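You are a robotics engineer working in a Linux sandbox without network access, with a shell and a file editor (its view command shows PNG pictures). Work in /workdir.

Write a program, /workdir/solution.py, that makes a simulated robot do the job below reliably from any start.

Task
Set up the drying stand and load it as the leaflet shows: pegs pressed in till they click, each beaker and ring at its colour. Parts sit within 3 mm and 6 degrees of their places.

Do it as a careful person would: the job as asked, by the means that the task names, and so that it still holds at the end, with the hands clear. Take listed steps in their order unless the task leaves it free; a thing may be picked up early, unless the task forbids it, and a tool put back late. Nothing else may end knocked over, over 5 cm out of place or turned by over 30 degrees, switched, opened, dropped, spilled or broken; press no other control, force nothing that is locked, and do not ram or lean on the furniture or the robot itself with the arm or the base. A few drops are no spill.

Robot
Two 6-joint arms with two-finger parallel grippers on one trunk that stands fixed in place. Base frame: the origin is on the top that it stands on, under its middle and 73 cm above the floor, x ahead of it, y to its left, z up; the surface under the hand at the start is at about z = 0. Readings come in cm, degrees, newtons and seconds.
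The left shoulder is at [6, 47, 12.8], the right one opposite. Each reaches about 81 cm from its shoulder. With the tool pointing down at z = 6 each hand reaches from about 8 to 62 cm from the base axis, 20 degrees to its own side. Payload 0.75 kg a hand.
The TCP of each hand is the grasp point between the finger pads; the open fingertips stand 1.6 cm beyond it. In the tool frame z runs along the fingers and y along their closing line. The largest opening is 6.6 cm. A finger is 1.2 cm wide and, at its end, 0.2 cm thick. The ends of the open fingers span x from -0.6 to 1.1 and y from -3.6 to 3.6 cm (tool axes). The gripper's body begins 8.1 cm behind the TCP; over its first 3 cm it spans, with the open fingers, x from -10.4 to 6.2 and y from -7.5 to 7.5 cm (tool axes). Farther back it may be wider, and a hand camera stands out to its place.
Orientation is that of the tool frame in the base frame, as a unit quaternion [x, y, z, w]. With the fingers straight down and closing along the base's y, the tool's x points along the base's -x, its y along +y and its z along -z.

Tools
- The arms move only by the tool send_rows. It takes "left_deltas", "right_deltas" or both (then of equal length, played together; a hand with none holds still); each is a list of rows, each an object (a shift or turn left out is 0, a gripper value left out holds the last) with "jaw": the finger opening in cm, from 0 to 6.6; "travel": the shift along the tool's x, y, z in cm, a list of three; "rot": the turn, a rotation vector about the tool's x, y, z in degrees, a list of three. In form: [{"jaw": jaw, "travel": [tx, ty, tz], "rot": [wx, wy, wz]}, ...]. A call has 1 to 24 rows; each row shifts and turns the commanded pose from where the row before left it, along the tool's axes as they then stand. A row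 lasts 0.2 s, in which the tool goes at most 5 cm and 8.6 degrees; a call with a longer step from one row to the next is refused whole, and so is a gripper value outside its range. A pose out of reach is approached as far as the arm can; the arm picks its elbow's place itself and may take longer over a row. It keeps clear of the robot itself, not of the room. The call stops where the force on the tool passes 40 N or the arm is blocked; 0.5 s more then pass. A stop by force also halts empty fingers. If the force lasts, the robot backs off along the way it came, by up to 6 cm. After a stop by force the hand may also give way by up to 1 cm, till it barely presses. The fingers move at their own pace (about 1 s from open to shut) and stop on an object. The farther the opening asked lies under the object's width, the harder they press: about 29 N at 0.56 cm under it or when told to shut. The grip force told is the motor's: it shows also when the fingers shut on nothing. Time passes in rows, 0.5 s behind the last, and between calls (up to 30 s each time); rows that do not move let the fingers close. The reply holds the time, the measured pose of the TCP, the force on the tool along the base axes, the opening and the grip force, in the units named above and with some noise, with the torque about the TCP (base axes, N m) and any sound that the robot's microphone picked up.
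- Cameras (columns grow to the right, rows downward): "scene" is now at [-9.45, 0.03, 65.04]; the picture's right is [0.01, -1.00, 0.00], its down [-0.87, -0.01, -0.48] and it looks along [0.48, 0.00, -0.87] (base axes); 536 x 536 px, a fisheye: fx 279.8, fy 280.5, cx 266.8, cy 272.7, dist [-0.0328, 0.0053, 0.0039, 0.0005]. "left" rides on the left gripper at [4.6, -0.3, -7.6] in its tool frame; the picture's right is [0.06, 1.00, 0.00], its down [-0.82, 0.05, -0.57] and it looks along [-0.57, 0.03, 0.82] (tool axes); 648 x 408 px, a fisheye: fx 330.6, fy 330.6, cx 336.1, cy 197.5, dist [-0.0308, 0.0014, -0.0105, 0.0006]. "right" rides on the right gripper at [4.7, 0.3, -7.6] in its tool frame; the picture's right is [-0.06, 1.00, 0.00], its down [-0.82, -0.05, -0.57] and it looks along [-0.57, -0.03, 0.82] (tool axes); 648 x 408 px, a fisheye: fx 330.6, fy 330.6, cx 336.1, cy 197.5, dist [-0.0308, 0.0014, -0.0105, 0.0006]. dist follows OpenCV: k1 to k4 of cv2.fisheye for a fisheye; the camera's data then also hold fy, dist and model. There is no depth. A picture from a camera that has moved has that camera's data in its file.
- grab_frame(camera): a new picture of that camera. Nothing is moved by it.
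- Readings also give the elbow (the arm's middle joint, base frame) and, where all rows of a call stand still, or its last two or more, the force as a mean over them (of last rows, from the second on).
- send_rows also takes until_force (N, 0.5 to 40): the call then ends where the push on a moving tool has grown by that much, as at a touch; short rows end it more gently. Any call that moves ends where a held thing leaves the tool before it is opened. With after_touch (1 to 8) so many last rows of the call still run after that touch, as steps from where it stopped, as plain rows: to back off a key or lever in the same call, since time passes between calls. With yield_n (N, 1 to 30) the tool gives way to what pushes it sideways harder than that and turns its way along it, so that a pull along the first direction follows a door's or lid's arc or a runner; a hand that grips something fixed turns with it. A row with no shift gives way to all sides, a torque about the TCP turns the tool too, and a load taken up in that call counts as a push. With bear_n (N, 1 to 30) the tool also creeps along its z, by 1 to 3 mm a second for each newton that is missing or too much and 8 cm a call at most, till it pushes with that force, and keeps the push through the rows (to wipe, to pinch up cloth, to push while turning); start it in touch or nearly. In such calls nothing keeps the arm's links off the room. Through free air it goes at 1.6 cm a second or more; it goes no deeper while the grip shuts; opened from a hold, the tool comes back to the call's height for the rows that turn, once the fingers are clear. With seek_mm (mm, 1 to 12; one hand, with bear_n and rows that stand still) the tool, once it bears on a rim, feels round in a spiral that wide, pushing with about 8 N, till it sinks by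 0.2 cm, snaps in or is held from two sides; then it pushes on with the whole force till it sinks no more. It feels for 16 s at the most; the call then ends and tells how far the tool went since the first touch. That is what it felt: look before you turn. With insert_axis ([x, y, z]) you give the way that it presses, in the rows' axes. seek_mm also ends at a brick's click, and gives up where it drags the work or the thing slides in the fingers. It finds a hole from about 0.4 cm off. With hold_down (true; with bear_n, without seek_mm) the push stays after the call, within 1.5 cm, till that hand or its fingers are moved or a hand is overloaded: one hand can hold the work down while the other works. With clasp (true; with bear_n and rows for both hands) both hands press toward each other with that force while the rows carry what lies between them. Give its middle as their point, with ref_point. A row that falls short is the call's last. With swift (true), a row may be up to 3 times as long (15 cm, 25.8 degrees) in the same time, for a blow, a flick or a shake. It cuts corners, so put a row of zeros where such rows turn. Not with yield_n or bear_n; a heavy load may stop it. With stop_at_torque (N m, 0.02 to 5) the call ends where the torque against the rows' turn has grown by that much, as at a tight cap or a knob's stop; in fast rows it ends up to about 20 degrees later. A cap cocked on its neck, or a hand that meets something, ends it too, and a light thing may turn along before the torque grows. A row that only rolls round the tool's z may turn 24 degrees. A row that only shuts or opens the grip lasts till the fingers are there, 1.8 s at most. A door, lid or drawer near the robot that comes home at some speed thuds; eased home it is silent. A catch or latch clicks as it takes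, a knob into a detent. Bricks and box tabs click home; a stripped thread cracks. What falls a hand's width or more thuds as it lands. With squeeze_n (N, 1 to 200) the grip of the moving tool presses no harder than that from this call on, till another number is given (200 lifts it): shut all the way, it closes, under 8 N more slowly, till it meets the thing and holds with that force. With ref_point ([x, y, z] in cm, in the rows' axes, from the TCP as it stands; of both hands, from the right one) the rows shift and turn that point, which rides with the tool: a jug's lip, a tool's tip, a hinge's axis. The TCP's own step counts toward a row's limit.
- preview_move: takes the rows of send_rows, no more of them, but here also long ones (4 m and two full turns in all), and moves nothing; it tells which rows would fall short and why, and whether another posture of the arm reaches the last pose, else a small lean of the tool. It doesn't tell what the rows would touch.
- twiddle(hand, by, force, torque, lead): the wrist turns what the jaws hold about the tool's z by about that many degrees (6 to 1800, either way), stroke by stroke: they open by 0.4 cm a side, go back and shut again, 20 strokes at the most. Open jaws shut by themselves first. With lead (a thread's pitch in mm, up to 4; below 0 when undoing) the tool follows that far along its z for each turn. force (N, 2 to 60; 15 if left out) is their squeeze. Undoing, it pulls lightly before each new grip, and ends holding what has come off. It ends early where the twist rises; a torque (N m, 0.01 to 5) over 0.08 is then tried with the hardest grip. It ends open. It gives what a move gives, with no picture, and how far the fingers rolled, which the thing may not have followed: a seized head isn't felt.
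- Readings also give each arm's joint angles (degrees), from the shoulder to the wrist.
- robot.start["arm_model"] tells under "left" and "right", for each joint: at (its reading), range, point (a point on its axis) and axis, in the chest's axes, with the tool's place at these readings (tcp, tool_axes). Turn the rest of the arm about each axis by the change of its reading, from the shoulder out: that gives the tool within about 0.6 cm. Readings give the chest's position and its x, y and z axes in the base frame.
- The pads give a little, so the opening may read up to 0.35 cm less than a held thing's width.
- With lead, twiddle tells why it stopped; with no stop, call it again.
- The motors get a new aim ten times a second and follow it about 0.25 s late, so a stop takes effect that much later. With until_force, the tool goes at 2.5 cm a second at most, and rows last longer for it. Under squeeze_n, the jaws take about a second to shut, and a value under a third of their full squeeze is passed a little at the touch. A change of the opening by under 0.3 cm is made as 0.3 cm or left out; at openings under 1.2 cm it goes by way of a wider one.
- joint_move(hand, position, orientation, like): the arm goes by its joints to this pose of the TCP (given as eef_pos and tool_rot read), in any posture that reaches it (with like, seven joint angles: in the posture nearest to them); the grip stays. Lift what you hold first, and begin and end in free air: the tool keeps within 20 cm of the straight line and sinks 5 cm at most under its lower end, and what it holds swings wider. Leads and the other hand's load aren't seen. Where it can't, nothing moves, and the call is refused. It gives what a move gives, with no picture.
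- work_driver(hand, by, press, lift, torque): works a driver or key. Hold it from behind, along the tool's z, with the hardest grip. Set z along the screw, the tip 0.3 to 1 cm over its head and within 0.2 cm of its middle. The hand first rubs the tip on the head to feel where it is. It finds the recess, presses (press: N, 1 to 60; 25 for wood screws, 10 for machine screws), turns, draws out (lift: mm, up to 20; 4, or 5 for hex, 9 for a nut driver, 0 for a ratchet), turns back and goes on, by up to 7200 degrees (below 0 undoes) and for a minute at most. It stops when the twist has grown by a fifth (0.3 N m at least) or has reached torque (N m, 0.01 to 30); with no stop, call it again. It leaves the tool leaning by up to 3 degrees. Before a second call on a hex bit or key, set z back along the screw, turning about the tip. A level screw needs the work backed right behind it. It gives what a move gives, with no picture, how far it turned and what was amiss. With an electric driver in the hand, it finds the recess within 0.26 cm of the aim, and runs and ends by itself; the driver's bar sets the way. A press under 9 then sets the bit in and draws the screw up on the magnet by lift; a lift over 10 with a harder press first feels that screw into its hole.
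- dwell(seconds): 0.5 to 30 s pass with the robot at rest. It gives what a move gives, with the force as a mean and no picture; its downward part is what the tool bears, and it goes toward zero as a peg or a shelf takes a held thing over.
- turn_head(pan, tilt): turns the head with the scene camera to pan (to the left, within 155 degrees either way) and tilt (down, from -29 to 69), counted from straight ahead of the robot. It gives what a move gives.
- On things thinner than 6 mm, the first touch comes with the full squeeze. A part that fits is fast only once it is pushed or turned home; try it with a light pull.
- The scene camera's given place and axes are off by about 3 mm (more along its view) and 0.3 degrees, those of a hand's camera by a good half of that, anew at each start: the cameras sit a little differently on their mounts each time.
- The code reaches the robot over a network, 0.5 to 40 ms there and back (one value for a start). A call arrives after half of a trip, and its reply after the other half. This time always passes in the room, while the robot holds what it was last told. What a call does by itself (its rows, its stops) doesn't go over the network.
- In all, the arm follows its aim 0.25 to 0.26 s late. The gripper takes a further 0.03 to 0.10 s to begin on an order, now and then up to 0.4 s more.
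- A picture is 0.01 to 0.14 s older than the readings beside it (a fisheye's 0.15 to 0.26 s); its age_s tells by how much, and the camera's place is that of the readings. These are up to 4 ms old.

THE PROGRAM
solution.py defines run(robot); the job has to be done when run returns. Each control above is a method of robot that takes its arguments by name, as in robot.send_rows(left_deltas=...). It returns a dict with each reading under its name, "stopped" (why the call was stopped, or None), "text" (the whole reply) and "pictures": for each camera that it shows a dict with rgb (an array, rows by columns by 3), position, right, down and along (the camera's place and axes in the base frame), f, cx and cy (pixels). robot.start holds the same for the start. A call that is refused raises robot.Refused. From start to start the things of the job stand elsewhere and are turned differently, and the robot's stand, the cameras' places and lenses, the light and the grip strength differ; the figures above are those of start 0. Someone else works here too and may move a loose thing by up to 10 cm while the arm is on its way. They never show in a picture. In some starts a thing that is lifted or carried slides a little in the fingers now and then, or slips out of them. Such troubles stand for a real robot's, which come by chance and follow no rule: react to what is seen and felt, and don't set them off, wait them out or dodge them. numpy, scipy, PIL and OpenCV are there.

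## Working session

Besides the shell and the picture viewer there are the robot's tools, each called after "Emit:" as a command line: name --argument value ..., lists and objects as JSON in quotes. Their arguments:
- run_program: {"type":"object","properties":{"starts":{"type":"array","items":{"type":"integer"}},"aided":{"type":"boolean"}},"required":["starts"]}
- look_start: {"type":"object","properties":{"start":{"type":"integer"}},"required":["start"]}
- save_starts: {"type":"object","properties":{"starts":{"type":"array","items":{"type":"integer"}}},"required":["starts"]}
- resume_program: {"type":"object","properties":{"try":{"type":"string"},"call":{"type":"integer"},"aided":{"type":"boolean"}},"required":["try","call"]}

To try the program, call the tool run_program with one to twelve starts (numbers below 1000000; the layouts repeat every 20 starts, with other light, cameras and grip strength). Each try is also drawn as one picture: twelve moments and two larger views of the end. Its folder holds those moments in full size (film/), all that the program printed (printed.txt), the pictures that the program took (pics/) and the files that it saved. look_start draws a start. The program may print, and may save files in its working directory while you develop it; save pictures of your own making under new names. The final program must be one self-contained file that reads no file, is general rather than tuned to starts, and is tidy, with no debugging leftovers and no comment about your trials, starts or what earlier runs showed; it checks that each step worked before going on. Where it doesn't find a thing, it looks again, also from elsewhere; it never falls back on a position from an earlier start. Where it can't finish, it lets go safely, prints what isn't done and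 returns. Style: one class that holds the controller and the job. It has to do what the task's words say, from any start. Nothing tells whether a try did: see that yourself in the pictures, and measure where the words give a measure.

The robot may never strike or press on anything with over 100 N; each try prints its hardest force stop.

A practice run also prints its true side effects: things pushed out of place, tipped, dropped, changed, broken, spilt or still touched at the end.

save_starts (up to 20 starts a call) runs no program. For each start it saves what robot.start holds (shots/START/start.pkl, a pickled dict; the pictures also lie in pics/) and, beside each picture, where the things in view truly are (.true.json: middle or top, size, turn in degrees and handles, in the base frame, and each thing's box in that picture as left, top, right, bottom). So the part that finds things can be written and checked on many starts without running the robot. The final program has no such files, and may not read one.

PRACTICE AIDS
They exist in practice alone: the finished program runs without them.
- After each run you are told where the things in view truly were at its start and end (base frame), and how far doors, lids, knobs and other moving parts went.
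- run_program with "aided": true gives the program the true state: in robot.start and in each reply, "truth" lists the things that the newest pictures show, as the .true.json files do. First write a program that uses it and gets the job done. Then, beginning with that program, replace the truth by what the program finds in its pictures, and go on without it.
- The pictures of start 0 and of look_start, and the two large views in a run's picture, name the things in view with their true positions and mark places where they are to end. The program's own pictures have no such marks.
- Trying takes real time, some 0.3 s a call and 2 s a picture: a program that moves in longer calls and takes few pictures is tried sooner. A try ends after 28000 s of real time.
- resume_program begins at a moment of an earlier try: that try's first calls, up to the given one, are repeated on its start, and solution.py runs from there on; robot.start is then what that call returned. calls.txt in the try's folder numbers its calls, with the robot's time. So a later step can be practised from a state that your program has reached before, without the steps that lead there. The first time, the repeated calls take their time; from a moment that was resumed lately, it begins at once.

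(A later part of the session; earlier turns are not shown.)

```bash
cd /workdir && ls && wc -l src/* && cat build.sh && cat src/a_head.py
```

```text
__pycache__
an.py
base_lib.py
build.sh
cmdlog.py
devlog.py
dv.py
ed.py
exp2.py
exp_a.py
fake.py
kin.py
mont.py
pics
reach.py
runs
shots
showfit.py
solution.py
src
start0
t1.py
t10.py
t11.py
t12.py
t13.py
t14.py
t15.py
t2.py
t3.py
t4.py
t5.py
t6.py
t7.py
t8.py
t9.py
v
  487 src/a_head.py
  277 src/b_ctl.py
   51 src/z_dev.py
  815 total
#!/bin/bash
# build.sh final | build.sh dev [experiment file]
cd /workdir
if [ "$1" = final ]; then cat src/[a-y]_*.py src/zz_run.py > solution.py; else cat src/[a-y]_*.py src/z_dev.py ${2:-exp_full.py} > solution.py; fi
python3 -m py_compile solution.py && wc -l solution.py
"""Sets up the drying stand and loads it as its leaflet shows.

Lengths are in cm, poses are 4 x 4 matrices, angles in radians unless named as degrees.
The scene camera finds things roughly. Each arm is then calibrated on pictures of the empty
stand, and its hand camera measures every part before the grasp, in the fingers and in its place.
"""
from types import SimpleNamespace

import cv2
import numpy as np
from scipy.spatial.transform import Rotation

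HANDS = ('left', 'right')
UP = np.array([0.0, 0.0, 1.0])

# The stand, in its own frame: x runs toward the brush cup, y to the left of that.
SLAB_TOP = 2.0
COLUMNS = {'pink': -10.2, 'yellow': -2.6, 'blue': 5.0}
LONG_ROW, SHORT_ROW = 3.2, -3.8
CUP = (11.3, -0.13)

# The peg tray's sockets, in its own frame: three long pegs, three short pegs and the brush.
SOCKETS = [(x, y, 2.3) for y in (6.0, 0.0) for x in (-6.5, 0.0, 6.5)] + [(0.0, -7.0, 0.7)]

# The parts are solids of revolution: (radius, height over the seat) along the outline.
PROFILES = {
    'long peg': [(0.42, -1.4), (0.42, 0.0), (1.9, 0.0), (1.9, 0.3), (0.6, 1.6), (0.6, 6.1), (0.3, 6.5)],
    'short peg': [(0.42, -1.4), (0.42, 0.0), (1.45, 0.0), (1.45, 0.2), (0.6, 1.1), (0.6, 3.7), (0.3, 4.1)],
    'beaker': [(2.6, 0.0), (2.2, 7.8)],
    'ring': [(2.25, 0.0), (2.25, 1.6)],
    'brush': [(0.58, 0.0), (0.58, 7.9), (1.05, 8.3), (1.05, 12.2)],
}
RING_BORE = 1.85

# Typical colours (RGB). Only ratios are used, so the light's strength doesn't matter.
COLOURS = {
    'table': (176, 176, 155), 'stone': (120, 138, 154), 'hole': (35, 40, 45), 'tray': (157, 175, 187),
    'white': (182, 200, 210), 'teal': (52, 115, 122), 'green': (55, 146, 88), 'pink': (180, 120, 150),
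    'yellow': (170, 165, 52), 'blue': (43, 88, 170), 'plain': None,
}
TONES = list(COLOURS)
LOG_COLOURS = np.log([rgb or (1, 1, 1) for rgb in COLOURS.values()])
PLAIN = TONES.index('plain')

# A finger by cross-sections: (z, least x, greatest x, inner face, outer face); y counts from the pad.
FINGER = np.array([(1.55, -0.25, 0.85, 0.0, 0.2), (0.0, -0.55, 1.15, 0.0, 1.0), (-3.5, -1.4, 2.45, 0.3, 2.5),
                   (-5.5, -1.9, 3.2, 0.5, 2.8), (-7.5, -1.9, 3.2, 0.5, 2.8)])

PAD = np.array([0.3, 0.0, 0.0])  # the middle of the pads, in the tool frame
CAMERA = np.array([4.6, 0.0, -7.6])
FULL_OPENING = 6.6

# How each kind is held: the height of the grasp over its seat, its width there, the opening
# to come and go with, the squeeze (N), and the least tilt of the fingers against its axis (degrees).
GRASPS = {
    'long peg': SimpleNamespace(height=4.3, width=1.2, opening=3.6, squeeze=200, least_tilt=0),
    'short peg': SimpleNamespace(height=3.0, width=1.2, opening=3.6, squeeze=200, least_tilt=0),
    'beaker': SimpleNamespace(height=6.3, width=4.55, opening=6.4, squeeze=14, least_tilt=0),
    'ring': SimpleNamespace(height=1.85, width=4.5, opening=6.0, squeeze=14, least_tilt=0),
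    'brush': SimpleNamespace(height=5.6, width=1.16, opening=3.6, squeeze=200, least_tilt=40),
}

# Views for calibrating: place along the stand, distance, swing about the upright and tilt (degrees).
CALIBRATION_VIEWS = [(0, 26, 0, 10), (-3, 22, 45, 0), (-2, 21, 90, 20), (-6, 19, 30, 30), (2, 24, 0, 40),
                     (3, 20, -45, 20), (-3, 22, -90, 0), (-5, 18, -30, 0)]

# Doubt about a pose before it is fitted to a picture: shifts and turns in the thing's own axes.
ON_LEVEL = (1.0, 1.0, 0.03, 0.002, 0.002, 0.1)
NO_FIT = SimpleNamespace(pose=None, share=0.0, count=0)

# Friction lets each joint rest this far to either side of its command.
PLAY = np.radians([0.2, 0.7, 0.25, 0.2, 0.2, 0.25])

# Spread of an arm's errors: joint offsets, joint sag, camera mount (shift, turn), base (shift, turn).
ERROR_SPREAD = np.r_[np.radians([3, 3, 3, 4, 3, 4]), np.radians([0.01, 1, 1, 1, 1, 0.01]) / 50,
                     [0.2] * 3, np.radians([0.2] * 3), [0.4] * 3, np.radians([0.4, 0.4, 0.01])]


# ---------------------------------------------------------------- poses

def pose(shift=(0, 0, 0), turn=(0, 0, 0)):
    """Pose, or a batch of poses, from shifts and rotation vectors."""
    shift, turn = np.broadcast_arrays(np.asarray(shift, float), np.asarray(turn, float))
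    T = np.zeros(shift.shape[:-1] + (4, 4))
    T[..., :3, :3] = Rotation.from_rotvec(turn.reshape(-1, 3).copy()).as_matrix().reshape(shift.shape + (3,))
    T[..., :3, 3], T[..., 3, 3] = shift, 1
    return T


def twist(T):
    """Shift and rotation vector of a pose, or of a batch of poses."""
    turn = Rotation.from_matrix(T[..., :3, :3].reshape(-1, 3, 3)).as_rotvec()
    return np.concatenate([T[..., :3, 3], turn.reshape(T.shape[:-2] + (3,))], -1)


def carry(T, points):
    """Points of a frame, in the frame that its pose T is given in."""
    return points @ np.swapaxes(T[..., :3, :3], -1, -2) + T[..., None, :3, 3]


def unit(v):
    return v / np.maximum(np.linalg.norm(v, axis=-1, keepdims=True), 1e-9)


def pose_grid(centre, radius, step, yaws=(0.0,)):
    """Upright poses round a point, at each of the headings."""
    offsets = np.arange(-(radius // step), radius // step + 1) * step
    x, y, yaw = (a.ravel() for a in np.meshgrid(offsets, offsets, yaws))
    inside = np.hypot(x, y) <= radius
    return pose(np.c_[x, y, 0 * x][inside] + centre, np.outer(yaw[inside], UP))


def leaning(degrees):
    """Poses of a tool that points down and leans toward +x, its camera trailing."""
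    return pose(turn=np.multiply.outer(np.pi - np.radians(degrees), (0, 1, 0)))


def heading(T):
    return np.arctan2(T[1, 0], T[0, 0])


# ---------------------------------------------------------------- the arm's chain

def chain(arm, q):
    """Tool pose, joint points and joint axes of the nominal arm, for one set of angles or many."""
    joints = pose(turn=(q - arm.rest)[..., None] * arm.axes)
    joints[..., :3, 3] = arm.points - (joints[..., :3, :3] @ arm.points[..., None])[..., 0]
    for i in range(1, 6):
        joints[..., i, :, :] = joints[..., i - 1, :, :] @ joints[..., i, :, :]
    points = (joints[..., :3, :3] @ arm.points[..., None])[..., 0] + joints[..., :3, 3]
    return joints[..., 5, :, :] @ arm.rest_tool, points, (joints[..., :3, :3] @ arm.axes[..., None])[..., 0]


def true_chain(arm, q, errors=None):
    """As chain, but for the arm as it truly stands at the readings q."""
    errors = arm.errors if errors is None else errors
    tool, points, axes = chain(arm, q)
    load = (tool[..., :3, 3] - 10 * tool[..., :3, 2])[..., None, :]
    levers = (np.cross(load - points, -UP) * axes).sum(-1)
    tool, points, axes = chain(arm, q + errors[..., :6] + errors[..., 6:12] * levers)
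    base = pose(arm.points[0] + errors[..., 18:21], errors[..., 21:24]) @ pose(-arm.points[0])
    return base @ tool, carry(base, points), axes @ np.swapaxes(base[..., :3, :3], -1, -2)


def jacobian(point, points, axes):
    """Shift of a point that rides with the tool, and the tool's turn, per joint."""
    return np.swapaxes(np.concatenate([np.cross(axes, point[..., None, :] - points), axes], -1), -1, -2)


def solve_joints(arm, goals, model=true_chain, seed=None):
    """Joint readings that bring the tool to the goal poses, and whether each is reached."""
    if seed is None:
        away = goals[..., :3, 3] - 20 * goals[..., :3, 2] - arm.points[0]
        q = np.broadcast_to(np.radians([0, 20, 80, 0, 80, 0]), goals.shape[:-2] + (6,)).copy()
        q[..., 0] = np.arctan2(away[..., 1], away[..., 0]) * arm.axes[0, 2]
        roll = np.swapaxes(chain(arm, q)[0], -1, -2)[..., :3, :3] @ goals[..., :3, :3]
        q[..., 5] = np.arctan2(roll[..., 1, 0] - roll[..., 0, 1], roll[..., 0, 0] + roll[..., 1, 1]) * arm.roll_sense
    else:
        q = np.broadcast_to(seed, goals.shape[:-2] + (6,)).copy()
    for _ in range(15):
        tool, points, axes = model(arm, q)
        miss = twist(goals @ np.linalg.inv(tool))
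        miss[..., :3] = goals[..., :3, 3] - tool[..., :3, 3]
        reached = np.abs(miss * [1, 1, 1, 20, 20, 20]).max(-1) < 0.003
        if reached.all():
            break
        step = np.linalg.solve(jacobian(tool[..., :3, 3], points, axes), miss[..., None])[..., 0]
        q += step / np.maximum(1, np.abs(step).max(-1, keepdims=True) / 0.35)
        q[..., 2], q[..., 4] = np.maximum(q[..., 2], np.radians(16)), np.maximum(q[..., 4], np.radians(3))
    return q, reached


# ---------------------------------------------------------------- models of the things

def circle(radius, z, x=0.0, y=0.0, count=36):
    a = np.arange(count) * 2 * np.pi / count
    return np.c_[x + radius * np.cos(a), y + radius * np.sin(a), np.full(count, z)]


def box(xs, ys, zs):
    return np.array([(x, y, z) for x in xs for y in ys for z in zs], float)


def probes(tone, points, sign=1, normals=0.0):
    """Rows of point, normal, tone and sign: where a tone is to be seen (1) or not to be seen (-1)."""
    return np.c_[points, points * 0 + normals, np.tile([TONES.index(tone), sign], (len(points), 1))]


def lattice(xs, ys, z):
    return box(xs, ys, [z])


def make_thing(name, pieces, probe_sets, decks=(), **more):
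    """pieces: convex bodies (tone, points), lowest first. decks: level boxes that parts can rest on."""
    return SimpleNamespace(name=name, pieces=[(TONES.index(tone), points) for tone, points in pieces], pose=None,
                           probes=np.vstack(probe_sets), decks=decks, **{'kind': name, **more})


def make_stand():
    slab = box((-14.5, 14.5), (-7, 7), (0, SLAB_TOP))
    pieces = [('plain', slab), ('stone', slab[slab[:, 2] > 0])]
    probe_sets, along = [], np.linspace(SHORT_ROW + 1.2, LONG_ROW - 1.2, 5)
    for colour, x in COLUMNS.items():
        pieces.append((colour, box((x - 0.6, x + 0.6), (SHORT_ROW + 0.6, LONG_ROW - 0.6), [SLAB_TOP])))
        pieces += [('hole', circle(0.47, SLAB_TOP, x, y)) for y in (LONG_ROW, SHORT_ROW)]
        probe_sets += [probes(colour, lattice([x], along, SLAB_TOP)),
                       probes(colour, lattice([x - 1.8, x + 1.8], along[::2], SLAB_TOP), -1)]
    pieces.append(('plain', np.vstack([circle(1.2, z, *CUP) for z in (SLAB_TOP, 5.4)])))
    return make_thing('stand', pieces, probe_sets, [slab])


def make_peg_tray():
    floor, block = box((-10.5, 10.5), (-10.5, 10.5), (0, 0.7)), box((-9.2, 9.2), (-2.7, 8.7), (0, 2.3))
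    edge = np.linspace(-9, 9, 7)
    rim = [np.vstack([lattice(edge, [-d, d], 1.0), lattice([-d, d], edge, 1.0)]) for d in (9.7, 11.5)]
    probe_sets = [probes('teal', rim[0]), probes('teal', rim[1], -1),
                  probes('teal', box((-6.5, 0, 6.5), (0, 6), (2.6, 3.6)), -1),
                  probes('green', box([0], [-7], (5, 6, 7, 8)))]
    return make_thing('peg tray', [('teal', box((-10.5, 10.5), (-10.5, 10.5), (0, 1.4))), ('teal', block)],
                      probe_sets, [floor, block])


def make_beaker_tray():
    floor = box((-11.5, 11.5), (-9.5, 9.5), (0, 0.7))
    return make_thing('beaker tray', [('tray', box((-11.5, 11.5), (-9.5, 9.5), (0, 1.5)))], [np.zeros((0, 8))], [floor])


def make_part(kind, tone):
    profile = np.array(PROFILES[kind])
    pieces, probe_sets = [], []
    for (r0, z0), (r1, z1) in zip(profile, profile[1:]):
        if z1 == z0:
            continue
        plain = z1 <= 0 or (kind == 'brush' and r1 > profile[0, 0])
        pieces.append(('plain' if plain else tone, np.vstack([circle(r0, z0), circle(r1, z1)])))
        for t in [] if plain else np.linspace(0, 1, int((z1 - z0) / 1.3) + 3)[1:-1]:
            r, z = r0 + t * (r1 - r0), z0 + t * (z1 - z0)
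            probe_sets += [probes(tone, circle(max(r - 0.3, 0.1), z, count=int(2 + 4 * r))),
                           probes(tone, circle(r + 0.6, z, count=12), -1, circle(1, 0, count=12))]
    radius, top = profile[-1]
    if kind == 'ring':
        probe_sets += [probes(tone, circle(0.6, 0.8, count=6), -1), probes(tone, circle(radius + 0.8, 0.8, count=12), -1)]
    else:
        for r, z, side in ((radius, top, 1), (profile[:, 0].max(), 0, -1)):
            outward = unit(circle(1, side, count=12))
            probe_sets.append(probes(tone, circle(r, z, count=12) + 0.7 * outward, -1, outward))
    name = kind if tone in ('white', 'green') else f'{tone} {kind}'
    return make_thing(name, pieces, probe_sets, kind=kind, profile=profile)


def finger_sections(opening, heights):
    """Corners of the two fingers' cross-sections at the given z: finger, section, corner, coordinate."""
    x0, x1, inner, outer = (np.interp(heights, FINGER[::-1, 0], column) for column in FINGER[::-1, 1:].T)
    corners = [(x0, inner), (x1, inner), (x1 - 0.3 * (outer - inner), outer), (x0, outer)]
    return np.array([np.stack([np.c_[x, side * (opening / 2 + y), heights] for x, y in corners], 1) for side in (-1, 1)])


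def gripper_points(opening):
    """Points all over the hand, in the tool frame, for telling how clear it stays of things."""
    corners = finger_sections(opening, np.linspace(1.55, -7.5, 16))
    sides = (corners + np.roll(corners, 1, 2)) / 2
    rail = box(np.linspace(-1.3, 2.7, 4), np.linspace(-7.5, 7.5, 13), (-7.6, -10))
    camera = box((3.6, 4.8, 6.2), (-1.1, 0, 1.1), (-7.3, -9.4))
    bracket = box(np.linspace(-11, -2.5, 7), np.linspace(-2.4, 2.4, 4), (-9.2, -13.7))
    wrist = [circle(4.2, z, count=14) for z in (-11.5, -14, -17, -21)]
    return np.vstack([corners.reshape(-1, 3), sides.reshape(-1, 3), rail, camera, bracket, *wrist])


def body_points(part):
    """Points all over a part, in its own frame."""
    heights = np.arange(part.profile[0, 1], part.profile[-1, 1], 1.0)
    between = np.c_[np.interp(heights, part.profile[:, 1], part.profile[:, 0]), heights]
    return np.vstack([circle(r, z, count=12) for r, z in np.vstack([part.profile, between])])


def columns(part):
    """Upright cylinders (x, y, radius, top) that cover a part as it stands or lies."""
    rims = carry(part.pose, body_points(part)).reshape(-1, 12, 3)
    rims = rims[:len(part.profile)] if abs(part.pose[2, 2]) > 0.98 else rims
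    middles = rims.mean(1)
    return np.c_[middles[:, :2], np.linalg.norm(rims[:, 0] - middles, axis=1), rims[..., 2].max(1)]


def deck_gap(T, deck, points):
    """How far points lie beside a level box of the thing at pose T; below 0 inside."""
    local = carry(np.linalg.inv(T), points)[..., :2]
    return np.maximum(deck[:, :2].min(0) - local, local - deck[:, :2].max(0)).max(-1)


# ---------------------------------------------------------------- pictures

def project(view, points):
    """Pixels of points of the base frame, through the view's fisheye."""
    local = (points - view.pose[:3, 3]) @ view.pose[:3, :3]
    off_axis = np.hypot(local[..., 0], local[..., 1])
    angle = np.arctan2(off_axis, local[..., 2])
    bent = angle * np.polyval(np.r_[view.dist[::-1], 1], np.minimum(angle, 1.2) ** 2)
    return view.centre + view.focal * local[..., :2] * (bent / np.maximum(off_axis, 1e-9))[..., None]


def pixel(image, uv, outside=0):
    """Values of an image at pixels."""
    u, v = np.rint(uv[..., 0]).astype(int), np.rint(uv[..., 1]).astype(int)
    inside = (u >= 0) & (v >= 0) & (u < image.shape[1]) & (v < image.shape[0])
    return np.where(inside, image[v * inside, u * inside], outside)


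def outline(view, points):
    """Points along the outline of a convex body, about five pixels apart, with pixels and outward normals."""
    rays = unit(points - view.pose[:3, 3])
    middle = unit(rays.mean(0))
    across = unit(np.cross(view.pose[:3, 1], middle))
    flat = rays @ np.c_[across, np.cross(middle, across)] / np.maximum(rays @ middle, 1e-3)[:, None]
    corners = cv2.convexHull((flat * 1000).astype(np.float32), returnPoints=False)[:, 0]
    corners = np.r_[corners, corners[0]]
    way = np.r_[0, np.cumsum(np.linalg.norm(np.diff(rays[corners], axis=0), axis=1))] * view.focal[0]
    count = max(12, int(way[-1] / 5))
    at = (np.arange(count)[:, None] + [0.5, 0.4, 0.6]) * way[-1] / count
    spots = np.stack([np.interp(at, way, column) for column in points[corners].T], -1)
    uv = project(view, spots)
    tangent = unit(uv[:, 2] - uv[:, 1])
    return spots[:, 0], uv[:, 0], np.c_[tangent[:, 1], -tangent[:, 0]]


def fill(image, uv, value):
    cv2.fillPoly(image, [np.rint(uv * 8).astype(np.int32)], value, shift=3)
    return image


def paint(view, thing, T, tones):
    """Paints a thing's tones into an image; returns its outlines as (tone, points, pixels, normals)."""
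    behind = tones.copy()
    lines = [(tone, *outline(view, carry(T, points))) for tone, points in thing.pieces]
    for tone, _, uv, _ in lines:
        fill(tones, uv, tone)
    if thing.kind == 'ring':
        rims = [outline(view, carry(T, circle(RING_BORE, z))) for z in thing.profile[:, 1]]
        bore = np.logical_and(*(fill(np.zeros_like(tones), uv, 1) for _, uv, _ in rims))
        tones[bore] = behind[bore]
        lines += [(lines[0][0], points, uv, -normals) for points, uv, normals in rims]
    return lines


def find_edges(image, uv, normals, contrast, reach):
    """Offset along each normal of the best edge of the expected contrast, and its strength (1: as expected)."""
    steps = np.arange(-reach - 2, reach + 2.01, 0.5)
    lines = uv[:, None] + steps[:, None] * normals[:, None]
    profile = sum(cv2.remap(image, (lines + side * normals[:, None, ::-1] * [-1, 1]).astype(np.float32), None,
                            cv2.INTER_LINEAR, borderMode=cv2.BORDER_REPLICATE) for side in (-1, 0, 1)) / 3
    level = (profile / (profile.mean(1, keepdims=True) + 8) * contrast[:, None]).sum(2)
    drop = (level[:, :-6] + level[:, 1:-5] + level[:, 2:-4] - level[:, 4:-2] - level[:, 5:-1] - level[:, 6:]) / 3
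    steps = steps[3:-3]
    best = np.argmax((drop * np.exp(-0.5 * (steps / (reach + 1)) ** 2))[:, 1:-1], 1) + 1
    before, peak, after = (drop[np.arange(len(best)), best + k] for k in (-1, 0, 1))
    fraction = np.clip(0.5 * (before - after) / np.minimum(before - 2 * peak + after, -1e-6), -1, 1)
    return steps[best] + 0.5 * fraction, peak


def visible_outline(view, thing, T, backdrop, hidden):
    """The thing's edges that can be seen: points, pixels, normals and the colour contrast across each."""
    tones = backdrop.copy()
    lines = paint(view, thing, T, tones)
    own = np.concatenate([np.full(len(points), tone) for tone, points, _, _ in lines])
    points, uv, normals = (np.vstack([line[k] for line in lines]) for k in (1, 2, 3))
    inner, outer = (pixel(tones, uv + side * 1.6 * normals, PLAIN) for side in (-1, 1))
    change = LOG_COLOURS[inner] - LOG_COLOURS[outer]
    weights = change - 0.8 * change.mean(1, keepdims=True)
    size = (weights * change).sum(1)
    keep = (inner == own) & (inner != PLAIN) & (outer != PLAIN) & (size > 0.02) & ~pixel(hidden, uv, True)
    return points[keep], uv[keep], normals[keep], weights[keep] / size[keep, None]


def fit_pose(view, thing, start, spread, backdrop, hidden, reaches):
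    """Moves a thing's model onto the picture's edges; spread is the start's doubt in the thing's own axes.

    Gives the pose, the share of the outline that lies on edges, the count of those points and the
    information that the picture holds on the pose."""
    T, prior = start, np.diag(1 / np.square(spread))
    fit = SimpleNamespace(pose=start, share=0.0, count=0, information=np.zeros((6, 6)))
    for reach in reaches:
        points, uv, normals, contrast = visible_outline(view, thing, T, backdrop, hidden)
        if len(points) < 8:
            break
        offsets, strength = find_edges(view.image, uv, normals, contrast, reach)
        nudges = T @ pose(1e-3 * np.eye(6, 3), 1e-3 * np.eye(6, 3, -3)) @ np.linalg.inv(T)
        J = ((project(view, carry(nudges, points)) - uv) * normals).sum(-1).T / 1e-3
        strayed, step = twist(np.linalg.inv(start) @ T), np.zeros(6)
        for scale in np.geomspace(reach, max(0.6, reach / 5), 5):
            weights = np.clip(strength / 0.3 - 0.3, 0, 1) / (1 + ((offsets - J @ step) / scale) ** 2) / 1.5 ** 2
            information = J.T @ (J * weights[:, None])
            step = np.linalg.solve(information + prior, J.T @ (weights * offsets) - prior @ strayed)
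        T = T @ pose(step[:3], step[3:])
        good = (np.abs(offsets - J @ step) < 1.5) & (strength > 0.15)
        fit = SimpleNamespace(pose=T, share=good.mean(), count=int(good.sum()), information=information)
    return fit


def tone_map(view, tone):
    """How well each pixel's colour matches a tone, from 0 to 1."""
    if tone not in view.maps:
        logs = np.log(cv2.GaussianBlur(view.image, (0, 0), 0.7) + 10)
        hue, wanted = ((c[..., 0] - c[..., 1] + 0.1) + 1j * (c[..., 1] - c[..., 2] + 0.03)
                       for c in (logs, np.log(np.exp(LOG_COLOURS[tone]) + 10)))
        if TONES[tone] == 'white':
            blue = np.clip(view.image[::4, ::4, 2], 0, 255).astype(np.uint8)
            around = cv2.resize(cv2.medianBlur(blue, 11 if view.camera == 'scene' else 41), logs.shape[1::-1])
            match = (logs[..., 2] - np.log(around + 10.0)) / 0.15, 2.5 - np.abs(hue) / 0.14
        else:
            match = np.abs(hue / wanted) / 0.25 - 1, 2.5 - np.abs(np.angle(hue / wanted)) / 0.22
        view.maps[tone] = np.clip(match[0], 0, 1) * np.clip(match[1], 0, 1)
    return view.maps[tone]


def score_poses(view, rows, poses, hidden):
    """Share of the probes that see their tone where it belongs, less the share that see it elsewhere."""
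    points = carry(poses, rows[:, :3])
    uv = project(view, points)
    facing = (unit(points - view.pose[:3, 3]) * (rows[:, 3:6] @ np.swapaxes(poses[:, :3, :3], 1, 2))).sum(-1)
    weights = np.clip(1.5 - np.abs(facing) / 0.3, 0, 1)
    seen = np.zeros(weights.shape)
    for tone in np.unique(rows[:, 6]).astype(int):
        seen[:, rows[:, 6] == tone] = pixel(tone_map(view, tone), uv[:, rows[:, 6] == tone])
    seen = np.where(pixel(hidden, uv, True), 0.25, seen)
    return sum(sign * (seen * weights)[:, rows[:, 7] == sign].sum(1)
               / np.maximum(weights[:, rows[:, 7] == sign].sum(1), 1e-6) for sign in (1, -1))


def best_poses(view, thing, poses, hidden, count=1):
    """The poses at which a thing's colours match the picture best, no two alike, with their scores."""
    inside = thing.probes[thing.probes[:, 7] > 0]
    rough = score_poses(view, inside[::max(1, len(inside) // 8)], poses, hidden)
    poses = poses[np.argsort(-rough)[:6000]]
    scores, found = score_poses(view, thing.probes, poses, hidden), []
    while len(found) < count and scores.max() > -1:
        best = np.argmax(scores)
        found.append((poses[best], scores[best]))
        scores[np.linalg.norm(poses[:, :3] - poses[best, :3], axis=(1, 2)) < 1.2] = -1
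    return found


# ---------------------------------------------------------------- calibration

def make_arm(model, chest):
    """The six turning joints of an arm, from the robot's own description."""
    used = [i for i, axis in enumerate(model['axis']) if any(axis)]
    rest, limits, points, axes = (np.array(model[key], float)[used] for key in ('at', 'range', 'point', 'axis'))
    tool = pose(np.add(model['tcp'], chest), Rotation.from_matrix(np.transpose(model['tool_axes'])).as_rotvec())
    return SimpleNamespace(used=used, rest=np.radians(rest), limits=np.radians(limits), points=points + chest,
                           axes=unit(axes), rest_tool=tool, roll_sense=np.sign(axes[5] @ tool[:3, 2]),
                           errors=np.zeros(len(ERROR_SPREAD)))


def true_pose(arm, q, read, errors=None):
    """Where something that rides with the tool truly is, if it is read at that pose."""
    return true_chain(arm, q, errors)[0] @ np.linalg.inv(chain(arm, q)[0]) @ read


def true_camera(arm, q, read, errors=None):
    errors = arm.errors if errors is None else errors
    return true_pose(arm, q, read, errors) @ pose(errors[..., 12:15], errors[..., 15:18])


def calibrate(arms, sightings, stand_pose):
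    """Finds the arms' errors, and the stand's pose, that explain where the hand cameras saw the stand.

    Gives the stand's pose and how badly each sighting still disagrees, in standard deviations."""
    size = len(ERROR_SPREAD)
    spread = np.r_[ERROR_SPREAD, ERROR_SPREAD, 0.8, 0.8, np.radians(1)]
    x, jitter = np.zeros(len(spread)), np.diag(np.square([0.02] * 3 + [0.0006] * 3))
    for trust in (1e9, 1e9, 100, 30, 16, 16):
        normal, gradient, misfits = np.diag(spread ** -2.0), -x / spread ** 2, []
        for seen in sightings:
            mine = np.r_[np.arange(size) + size * HANDS.index(seen.hand), -3, -2, -1]
            trials = x[mine] + 1e-5 * np.eye(len(mine) + 1, len(mine), -1)
            stands = stand_pose @ pose(trials[:, -3:] * [1, 1, 0], np.outer(trials[:, -1], UP))
            cameras = true_camera(arms[seen.hand], seen.q, seen.read, trials[:, :size])
            miss = twist(np.linalg.inv(seen.stand) @ np.linalg.inv(cameras) @ stands)
            weight = np.linalg.inv(np.linalg.inv(seen.information + np.eye(6)) + jitter)
            misfits.append(np.sqrt(miss[0] @ weight @ miss[0]))
            weight /= 1 + misfits[-1] ** 2 / trust
            J = (miss[1:] - miss[0]).T / 1e-5
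            normal[np.ix_(mine, mine)] += J.T @ weight @ J
            gradient[mine] -= J.T @ weight @ miss[0]
        x += np.linalg.solve(normal, gradient)
    for i, hand in enumerate(HANDS):
        arms[hand].errors = x[size * i:size * (i + 1)]
    return stand_pose @ pose(x[-3:] * [1, 1, 0], x[-1] * UP), misfits
```

```bash
cd /workdir && cat src/b_ctl.py && cat src/z_dev.py && cat exp_a.py
```

```text
class DryingStand:
    """Controller and job."""

    def __init__(self, robot):
        self.robot, self.now = robot, robot.start
        self.arms = {hand: make_arm(robot.start['arm_model'][hand], robot.start['chest position']) for hand in HANDS}
        for hand, arm in self.arms.items():
            arm.command, arm.load, arm.hold = self.joints(hand), None, None
        self.gains = {camera: np.ones(3, np.float32) for camera in ('scene', *HANDS)}
        self.scene_fix = np.eye(4)
        self.stand, self.peg_tray, self.beaker_tray = make_stand(), make_peg_tray(), make_beaker_tray()
        self.supports = [self.beaker_tray, self.peg_tray, self.stand]
        self.parts = [make_part(kind, 'white') for kind in ('long peg', 'short peg') for _ in COLUMNS]
        self.parts += [make_part(kind, colour) for kind in ('beaker', 'ring') for colour in COLUMNS]
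        self.parts.append(make_part('brush', 'green'))

    # ------------------------------------------------------------ readings

    def joints(self, hand):
        """The joint readings, made finer with the reading of the tool's place."""
        arm = self.arms[hand]
        q = np.radians(self.now[f'{hand}_joint angles'])[arm.used]
        tool, points, axes = chain(arm, q)
        J = jacobian(tool[:3, 3], points, axes)[:3]
        return q + J.T @ np.linalg.solve(J @ J.T + 10 * np.eye(3), self.now[f'{hand}_eef_pos'] - tool[:3, 3])

    def tool(self, hand):
        """The tool's true pose."""
        return true_chain(self.arms[hand], self.joints(hand))[0]

    def opening(self, hand):
        return self.now[f'{hand}_opening']

    # ------------------------------------------------------------ moving

    def send(self, hand, commands, jaw=None, pace=1.0, rest=0, **options):
        """Leads the joints' commands through a path. Gives the reason if the robot stopped it early."""
        arm, rows = self.arms[hand], []
        for command in commands:
            way = chain(arm, np.linspace(arm.command, command, 9))[0]
            moves = twist(np.linalg.inv(way[:-1]) @ way[1:]).reshape(8, 2, 3)
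            count = int(8 * (np.linalg.norm(moves, axis=2).max(0) / [4.5, np.radians(8)]).max() / pace) + 1
            way = chain(arm, np.linspace(arm.command, command, count + 1))[0]
            rows += [{'travel': move[:3].tolist(), 'rot': np.degrees(move[3:]).tolist()}
                     for move in twist(np.linalg.inv(way[:-1]) @ way[1:])]
            arm.command = command
        rows += [{'travel': [0, 0, 0]} for _ in range(rest)]
        if jaw is not None:
            rows[0]['jaw'] = float(jaw)
        for first in range(0, len(rows), 24):
            self.now = self.robot.send_rows(**{f'{hand}_deltas': rows[first:first + 24]}, **options)
            if self.now['stopped']:
                break
        q = self.joints(hand)
        arm.command = q if self.now['stopped'] else q + np.clip(arm.command - q, -PLAY, PLAY)
        if arm.load:
            arm.load.pose = self.tool(hand) @ arm.hold
        return self.now['stopped']

    def follow(self, hand, path, **options):
        """Moves the joints through a path, leading each by its play in the way that it goes."""
        q, commands = self.joints(hand), []
        lead = self.arms[hand].command - q
        for goal in path:
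            lead = np.where(np.abs(goal - q) > PLAY / 2, np.sign(goal - q) * PLAY, lead)
            commands.append(goal + lead)
            q = goal
        return self.send(hand, commands, **options)

    def line(self, hand, goal):
        """Joint path that takes the tool straight to a pose."""
        start = self.tool(hand)
        way = twist(np.linalg.inv(start) @ goal)
        shares = np.linspace(0, 1, int(np.linalg.norm(way[:3]) / 1.5) + 2)[1:, None]
        return solve_joints(self.arms[hand], start @ pose(shares * way[:3], shares * way[3:]), seed=self.joints(hand))[0]

    def settle(self, hand, point, target, tolerance=0.06, tries=6):
        """Brings a point of the tool frame onto a target in small steps of the three big joints."""
        arm = self.arms[hand]
        for _ in range(tries):
            q = self.joints(hand)
            tool, points, axes = true_chain(arm, q)
            miss = target - carry(tool, point)[0]
            print('   settle', miss * 10, np.degrees(arm.command - q))
            if np.linalg.norm(miss * [1, 1, 0.4]) < tolerance:
                break
            J = jacobian(target - miss, points, axes)[:3, :3]
            step = np.r_[np.linalg.solve(J.T @ J + np.eye(3), J.T @ miss), 0, 0, 0]
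            going = np.abs(step) > PLAY / 8
            self.send(hand, [np.where(going, q + step + np.sign(step) * PLAY, arm.command)], rest=1)
            moved = going & ((self.joints(hand) - q) * np.sign(step) > PLAY / 8)
            arm.command = np.where(moved, self.joints(hand) + np.sign(step) * PLAY, arm.command)

    def clearance(self, points, ignore=None):
        """How far each set of points stays from all that is known to be there."""
        x, y, z = np.moveaxis(points.astype(np.float32), -1, 0)
        loads = [arm.load for arm in self.arms.values()]
        posts = [[(-4, 0, 6, 100)], [(*carry(self.stand.pose, np.r_[CUP, 0])[0, :2], 1.2, 5.4)]]
        posts += [columns(part) for part in self.parts
                  if part.pose is not None and not any(part is other for other in (ignore, *loads))]
        gaps = np.minimum(z + 0.6, 50 + 0.4 * z - x)
        for px, py, radius, top in np.vstack(posts).astype(np.float32):
            gaps = np.minimum(gaps, np.maximum(np.hypot(x - px, y - py) - radius, z - top))
        for support in self.supports:
            for deck in support.decks:
                gaps = np.minimum(gaps, np.maximum(deck_gap(support.pose, deck, points), z - deck[:, 2].max() + 0.6))
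        return gaps.min(-1)

    def travel(self, hand, goal, jaw=None, margin=1.5):
        """Goes to the joint readings goal, no higher than it takes to pass over everything."""
        arm = self.arms[hand]
        shape = gripper_points(max(self.opening(hand), jaw or 0))[::2]
        if arm.load:
            shape = np.vstack([shape, carry(arm.hold, body_points(arm.load))])
        ends = np.array([self.joints(hand), goal])
        tools = true_chain(arm, ends)[0]
        lowest = carry(tools, shape)[..., 2].min(1)
        reaches = np.linalg.norm((tools[:, :3, 3] - arm.points[0])[:, :2], axis=1)
        for level in np.arange(lowest.min(), 22, 1.5):
            raised = ends - np.outer(np.maximum(level - lowest, 0) / reaches, np.eye(6)[1])
            gaps = self.clearance(carry(true_chain(arm, np.linspace(*raised, 20))[0], shape))
            if gaps.min() >= min(margin, gaps[0], gaps[-1]) - 0.05 and gaps.min() > 0.6:
                break
        else:
            raised = ends - np.outer(np.maximum(22 - lowest, 0) / reaches, np.eye(6)[1])
        return self.follow(hand, [*raised, goal], jaw=jaw, rest=2)

    def park(self, hand):
        side = np.sign(self.arms[hand].points[0, 1])
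        goal = pose((24, 36 * side, 27), (0, np.pi, 0))
        self.travel(hand, solve_joints(self.arms[hand], goal)[0])

    # ------------------------------------------------------------ looking

    def look(self, camera):
        """Takes a picture; the view holds the camera's true pose and the pixels that it is blind at."""
        picture = self.robot.grab_frame(camera=camera)['pictures'][camera]
        axes = np.transpose([picture['right'], picture['down'], picture['along']])
        view = SimpleNamespace(camera=camera, image=picture['rgb'] * self.gains[camera], maps={},
                               read=pose(picture['position'], Rotation.from_matrix(axes).as_rotvec()),
                               focal=np.array([picture['f'], picture['fy']]), dist=np.array(picture['dist']),
                               centre=np.array([picture['cx'], picture['cy']]))
        blind = np.ones(view.image.shape[:2], np.uint8)
        cv2.circle(blind, view.centre.astype(int).tolist(), int(view.focal[0]), 0, -1)
        if camera == 'scene':
            view.pose = self.scene_fix @ view.read
        else:
            view.q, view.tool = self.joints(camera), self.tool(camera)
            view.pose = true_camera(self.arms[camera], view.q, view.read)
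            for finger in finger_sections(self.opening(camera), FINGER[:, 0]):
                fill(blind, outline(view, carry(view.tool, finger.reshape(-1, 3)))[1], 1)
        view.blind = cv2.dilate(blind, np.ones((9, 9))) > 0
        return view

    def layers(self, view, thing):
        """What lies behind a thing in a view, as tones, and the pixels at which it would be hidden."""
        loads = [arm.load for arm in self.arms.values()]

        def distance(one):
            if any(one is load for load in loads):
                return -5
            return 500 if one.decks or one.pose is None else np.linalg.norm((one.pose - view.pose)[:2, 3])

        backdrop, front = (np.zeros(view.blind.shape, np.uint8) for _ in range(2))
        for other in sorted(self.supports + self.parts, key=distance, reverse=True):
            if other is not thing and other.pose is not None:
                paint(view, other, other.pose, front if distance(other) < distance(thing) - 1.5 else backdrop)
        return backdrop, view.blind | (cv2.dilate(front, np.ones((5, 5))) > 0)

    def measure(self, view, thing, spread, poses=None, count=3, reaches=(8, 5, 3, 2)):
        """The best fit of a thing to a view: from its known pose, and from the likeliest of the given poses."""
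        backdrop, hidden = self.layers(view, thing)
        starts = [] if thing.pose is None else [thing.pose]
        if poses is not None:
            starts += [start for start, score in best_poses(view, thing, poses, hidden, count) if score > 0.2]
        fits = [fit_pose(view, thing, start, spread, backdrop, hidden, reaches) for start in starts]
        return max(fits, key=lambda fit: fit.share * np.sqrt(fit.count), default=NO_FIT)

    def balance(self, view):
        """Takes out a camera's colour cast, by the stand's grey."""
        tones = np.zeros(view.blind.shape, np.uint8)
        paint(view, self.stand, self.stand.pose, tones)
        greys = view.image[(tones == TONES.index('stone')) & ~view.blind]
        change = np.divide(COLOURS['stone'], np.median(greys, 0)).astype(np.float32)
        self.gains[view.camera] = self.gains[view.camera] * change / change.mean()
        view.image, view.maps = view.image * change / change.mean(), {}

    def height_under(self, points):
        """Height of what things at these points would rest on."""
        heights = np.zeros(len(points))
        for support in self.supports:
            for deck in support.decks if support.pose is not None else ():
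                heights = np.maximum(heights, deck[:, 2].max() * (deck_gap(support.pose, deck, points) < 0))
        return heights

    def survey(self):
        """Finds the stand, the trays and the parts with the scene camera."""
        self.now = self.robot.turn_head(pan=0, tilt=58)
        view = self.look('scene')
        for support, yaw_step in ((self.stand, 5), (self.peg_tray, 6)):
            poses = np.vstack([pose_grid((32, y, 0), 20, 1.0, np.radians(np.arange(0, 360, yaw_step))) for y in (-26, 0, 26)])
            fit = self.measure(view, support, ON_LEVEL, poses, reaches=(4, 2, 2))
            print(support.name, fit.share, fit.count, fit.pose[:3, 3], np.degrees(heading(fit.pose)))
            support.pose = fit.pose
            self.balance(view)
        for part, socket in zip(self.parts[:6] + self.parts[-1:], SOCKETS):
            part.pose = self.peg_tray.pose @ pose(socket)
        for part in self.parts[6:-1]:
            fit = self.measure(view, part, ON_LEVEL, pose_grid((32, 0, 0.7), 48, 0.4), count=6, reaches=(3, 2))
            print(part.name, fit.share, fit.count, fit.pose[:3, 3])
            part.pose = fit.pose
        places = np.array([part.pose[:3, 3] for part in self.parts[6:-1]]) * [1, 1, 0]
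        long_way = np.linalg.svd(places - places.mean(0))[2][0]
        self.beaker_tray.pose = pose(places.mean(0), np.arctan2(long_way[1], long_way[0]) * UP)
        fit = self.measure(view, self.beaker_tray, ON_LEVEL, reaches=(4, 2, 2))
        print('tray', fit.share, fit.count, fit.pose[:3, 3], np.degrees(heading(fit.pose)))
        self.beaker_tray.pose = fit.pose
        return view

    def viewpoint(self, hand, target, distance, swing=0, tilt=0, margin=4.0):
        """Joint readings at which the hand camera sees a target well, as near the asked view as can be."""
        arm = self.arms[hand]
        swings, tilts, backs = (a.ravel() for a in np.meshgrid(np.arange(-120, 121, 15), np.arange(-10, 51, 10), (0, 3, 6)))
        bearing = np.arctan2(*(target - arm.points[0])[1::-1])
        goals = (pose(target, np.outer(bearing + np.radians(swings), UP)) @ leaning(tilts)
                 @ pose(np.outer(distance + backs, (0.26, 0, -0.966)) - CAMERA))
        q, reached = solve_joints(arm, goals)
        costs = np.abs(swings - swing) / 30 + np.abs(tilts - tilt) / 10 + backs / 3 + self.strain(arm, q, reached)
        for best in np.argsort(costs)[:np.isfinite(costs).sum()]:
            if self.clearance(carry(goals[best], gripper_points(FULL_OPENING))) > margin:
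                return q[best]
        return None

    @staticmethod
    def strain(arm, q, reached):
        """A cost for postures near the arm's limits, endless beyond them."""
        lowest = np.maximum(arm.limits[:, 0], np.radians([-180, -180, 22, -120, 12, -180]))
        room = np.degrees(np.minimum(q - lowest, arm.limits[:, 1] - q)).min(-1)
        return np.where(reached & (room > 3), np.maximum(1 - room / 20, 0) ** 2 * 4, np.inf)

    def calibrate_arms(self, scene):
        """Looks at the empty stand from several sides with each hand, and learns how the arms truly stand."""
        sightings, first_pose = [], self.stand.pose
        for hand, other in zip(HANDS, HANDS[::-1]):
            self.park(other)
            for along, distance, swing, tilt in CALIBRATION_VIEWS:
                known = sum(seen.hand == hand for seen in sightings)
                target = carry(self.stand.pose, np.array([along, 0, SLAB_TOP]))[0]
                goal = self.viewpoint(hand, target, distance, swing, tilt, margin=5 if known < 2 else 3)
                self.travel(hand, goal, margin=5 if known < 2 else 3)
                view = self.look(hand)
                poses = pose_grid(self.stand.pose[:3, 3], 9, 0.5, heading(self.stand.pose) + np.radians(np.arange(-20, 21, 2.5)))
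                fit = self.measure(view, self.stand, (2, 2, 2, 0.1, 0.1, 0.1), poses, 1, (16, 12, 8, 5, 3, 2))
                print(hand, 'calib', fit.share, fit.count, twist(np.linalg.inv(self.stand.pose) @ fit.pose) * [10, 10, 10, 57, 57, 57])
                if fit.share < 0.65 or fit.count < 80:
                    continue
                sightings.append(SimpleNamespace(hand=hand, q=view.q, read=view.read, information=fit.information,
                                                 stand=np.linalg.inv(view.pose) @ fit.pose))
                self.stand.pose, misfits = calibrate(self.arms, sightings, first_pose)
                view.pose = true_camera(self.arms[hand], view.q, view.read)
                self.balance(view)
            print(np.array(misfits), self.arms[hand].errors / ERROR_SPREAD)
        self.scene_fix = self.stand.pose @ np.linalg.inv(first_pose)
        for thing in self.supports[:2] + self.parts:
            thing.pose = self.scene_fix @ thing.pose

    def inspect(self, hand, tray, parts):
        """Measures a tray and its parts from above."""
        self.travel(hand, self.viewpoint(hand, tray.pose[:3, 3] + 3 * UP, 26))
        view = self.look(hand)
        for thing in [tray, *parts]:
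            fit = self.measure(view, thing, ON_LEVEL, None if thing is tray else pose_grid(thing.pose[:3, 3], 2.5, 0.25))
            print(thing.name, 'inspect %.2f' % fit.share, fit.count, fit.pose[:3, 3], (fit.pose - thing.pose)[:3, 3])
            if fit.share > 0.6:
                thing.pose = fit.pose


class Logged:
    def __init__(s, robot):
        import pickle
        s._r = robot; s.start = robot.start; s.Refused = robot.Refused
        s._f = open('log.pkl', 'wb'); s._n = 0; s.truth = robot.start.get('truth')
        s._put('start', {}, robot.start)
    def _put(s, name, kw, r):
        import pickle
        d = {k: v for k, v in r.items() if k != 'pictures'}
        d['pictures'] = {c: {k: v for k, v in p.items() if k != 'rgb'} for c, p in r.get('pictures', {}).items()}
        pickle.dump((s._n, name, kw, d), s._f); s._f.flush()
    def __getattr__(s, name):
        f = getattr(s._r, name)
        def call(**kw):
            r = f(**kw); s._n += 1
            s._put(name, kw, r)
            if r.get('truth'): s.truth = r['truth']
            if name == 'grab_frame': print(f'[{s._n} {kw["camera"]}]')
            else:
                extra = [l for l in r['text'].split('\n') if not l.startswith(('time', 'left', 'right', 'chest', 'head'))]
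                if extra or r['stopped']: print(f'[{s._n}]', r['stopped'], extra)
            return r
        return call


def _instrument(job, robot):
    import pickle
    out = open('fits.pkl', 'wb'); plain = job.measure
    def measure(view, thing, *a, **k):
        fit = plain(view, thing, *a, **k)
        state = {i: (None if t.pose is None else t.pose.copy()) for i, t in enumerate(job.supports + job.parts)}
        index = [i for i, t in enumerate(job.supports + job.parts) if t is thing][0]
        loads = {h: [i for i, t in enumerate(job.supports + job.parts) if t is arm.load] for h, arm in job.arms.items()}
        pickle.dump(dict(call=view.call, view={k_: v for k_, v in vars(view).items() if k_ not in ('image', 'maps', 'blind')}, blind=np.packbits(view.blind),
                         gains=job.gains[view.camera], index=index, state=state, loads=loads, fit=vars(fit), spread=a[0] if a else None), out); out.flush()
        return fit
    job.measure = measure; plain_look = job.look
    def look(camera):
        view = plain_look(camera); view.call = robot._n
        return view
    job.look = look


def run(robot):
    np.set_printoptions(precision=2, suppress=True, linewidth=190)
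    robot = Logged(robot)
    job = DryingStand(robot)
    _instrument(job, robot)
    EXPERIMENT(job, robot)


def EXPERIMENT(job, robot):
    scene = job.survey()
    job.calibrate_arms(scene)
    job.inspect('right', job.peg_tray, job.parts[:6] + job.parts[-1:])
    rng = np.random.default_rng(0)
    h = 'right'
    for k in range(6):
        T = pose(job.stand.pose[:3, 3] + [rng.uniform(-8, 8), rng.uniform(-10, 0), 14], UP * rng.uniform(0, 1.5)) @ leaning(rng.uniform(0, 25))
        job.travel(h, solve_joints(job.arms[h], T)[0])
        print('after travel', (T - job.tool(h))[:3, 3] * 10)
        T = pose(-3 * UP) @ T
        job.follow(h, job.line(h, T), pace=0.4, rest=1)
        job.settle(h, np.array([0.3, 0, 4.0]), carry(T, np.array([0.3, 0, 4.0]))[0], 0.04, 8)
    job.park('right')
    job.inspect('left', job.beaker_tray, job.parts[6:-1])
```

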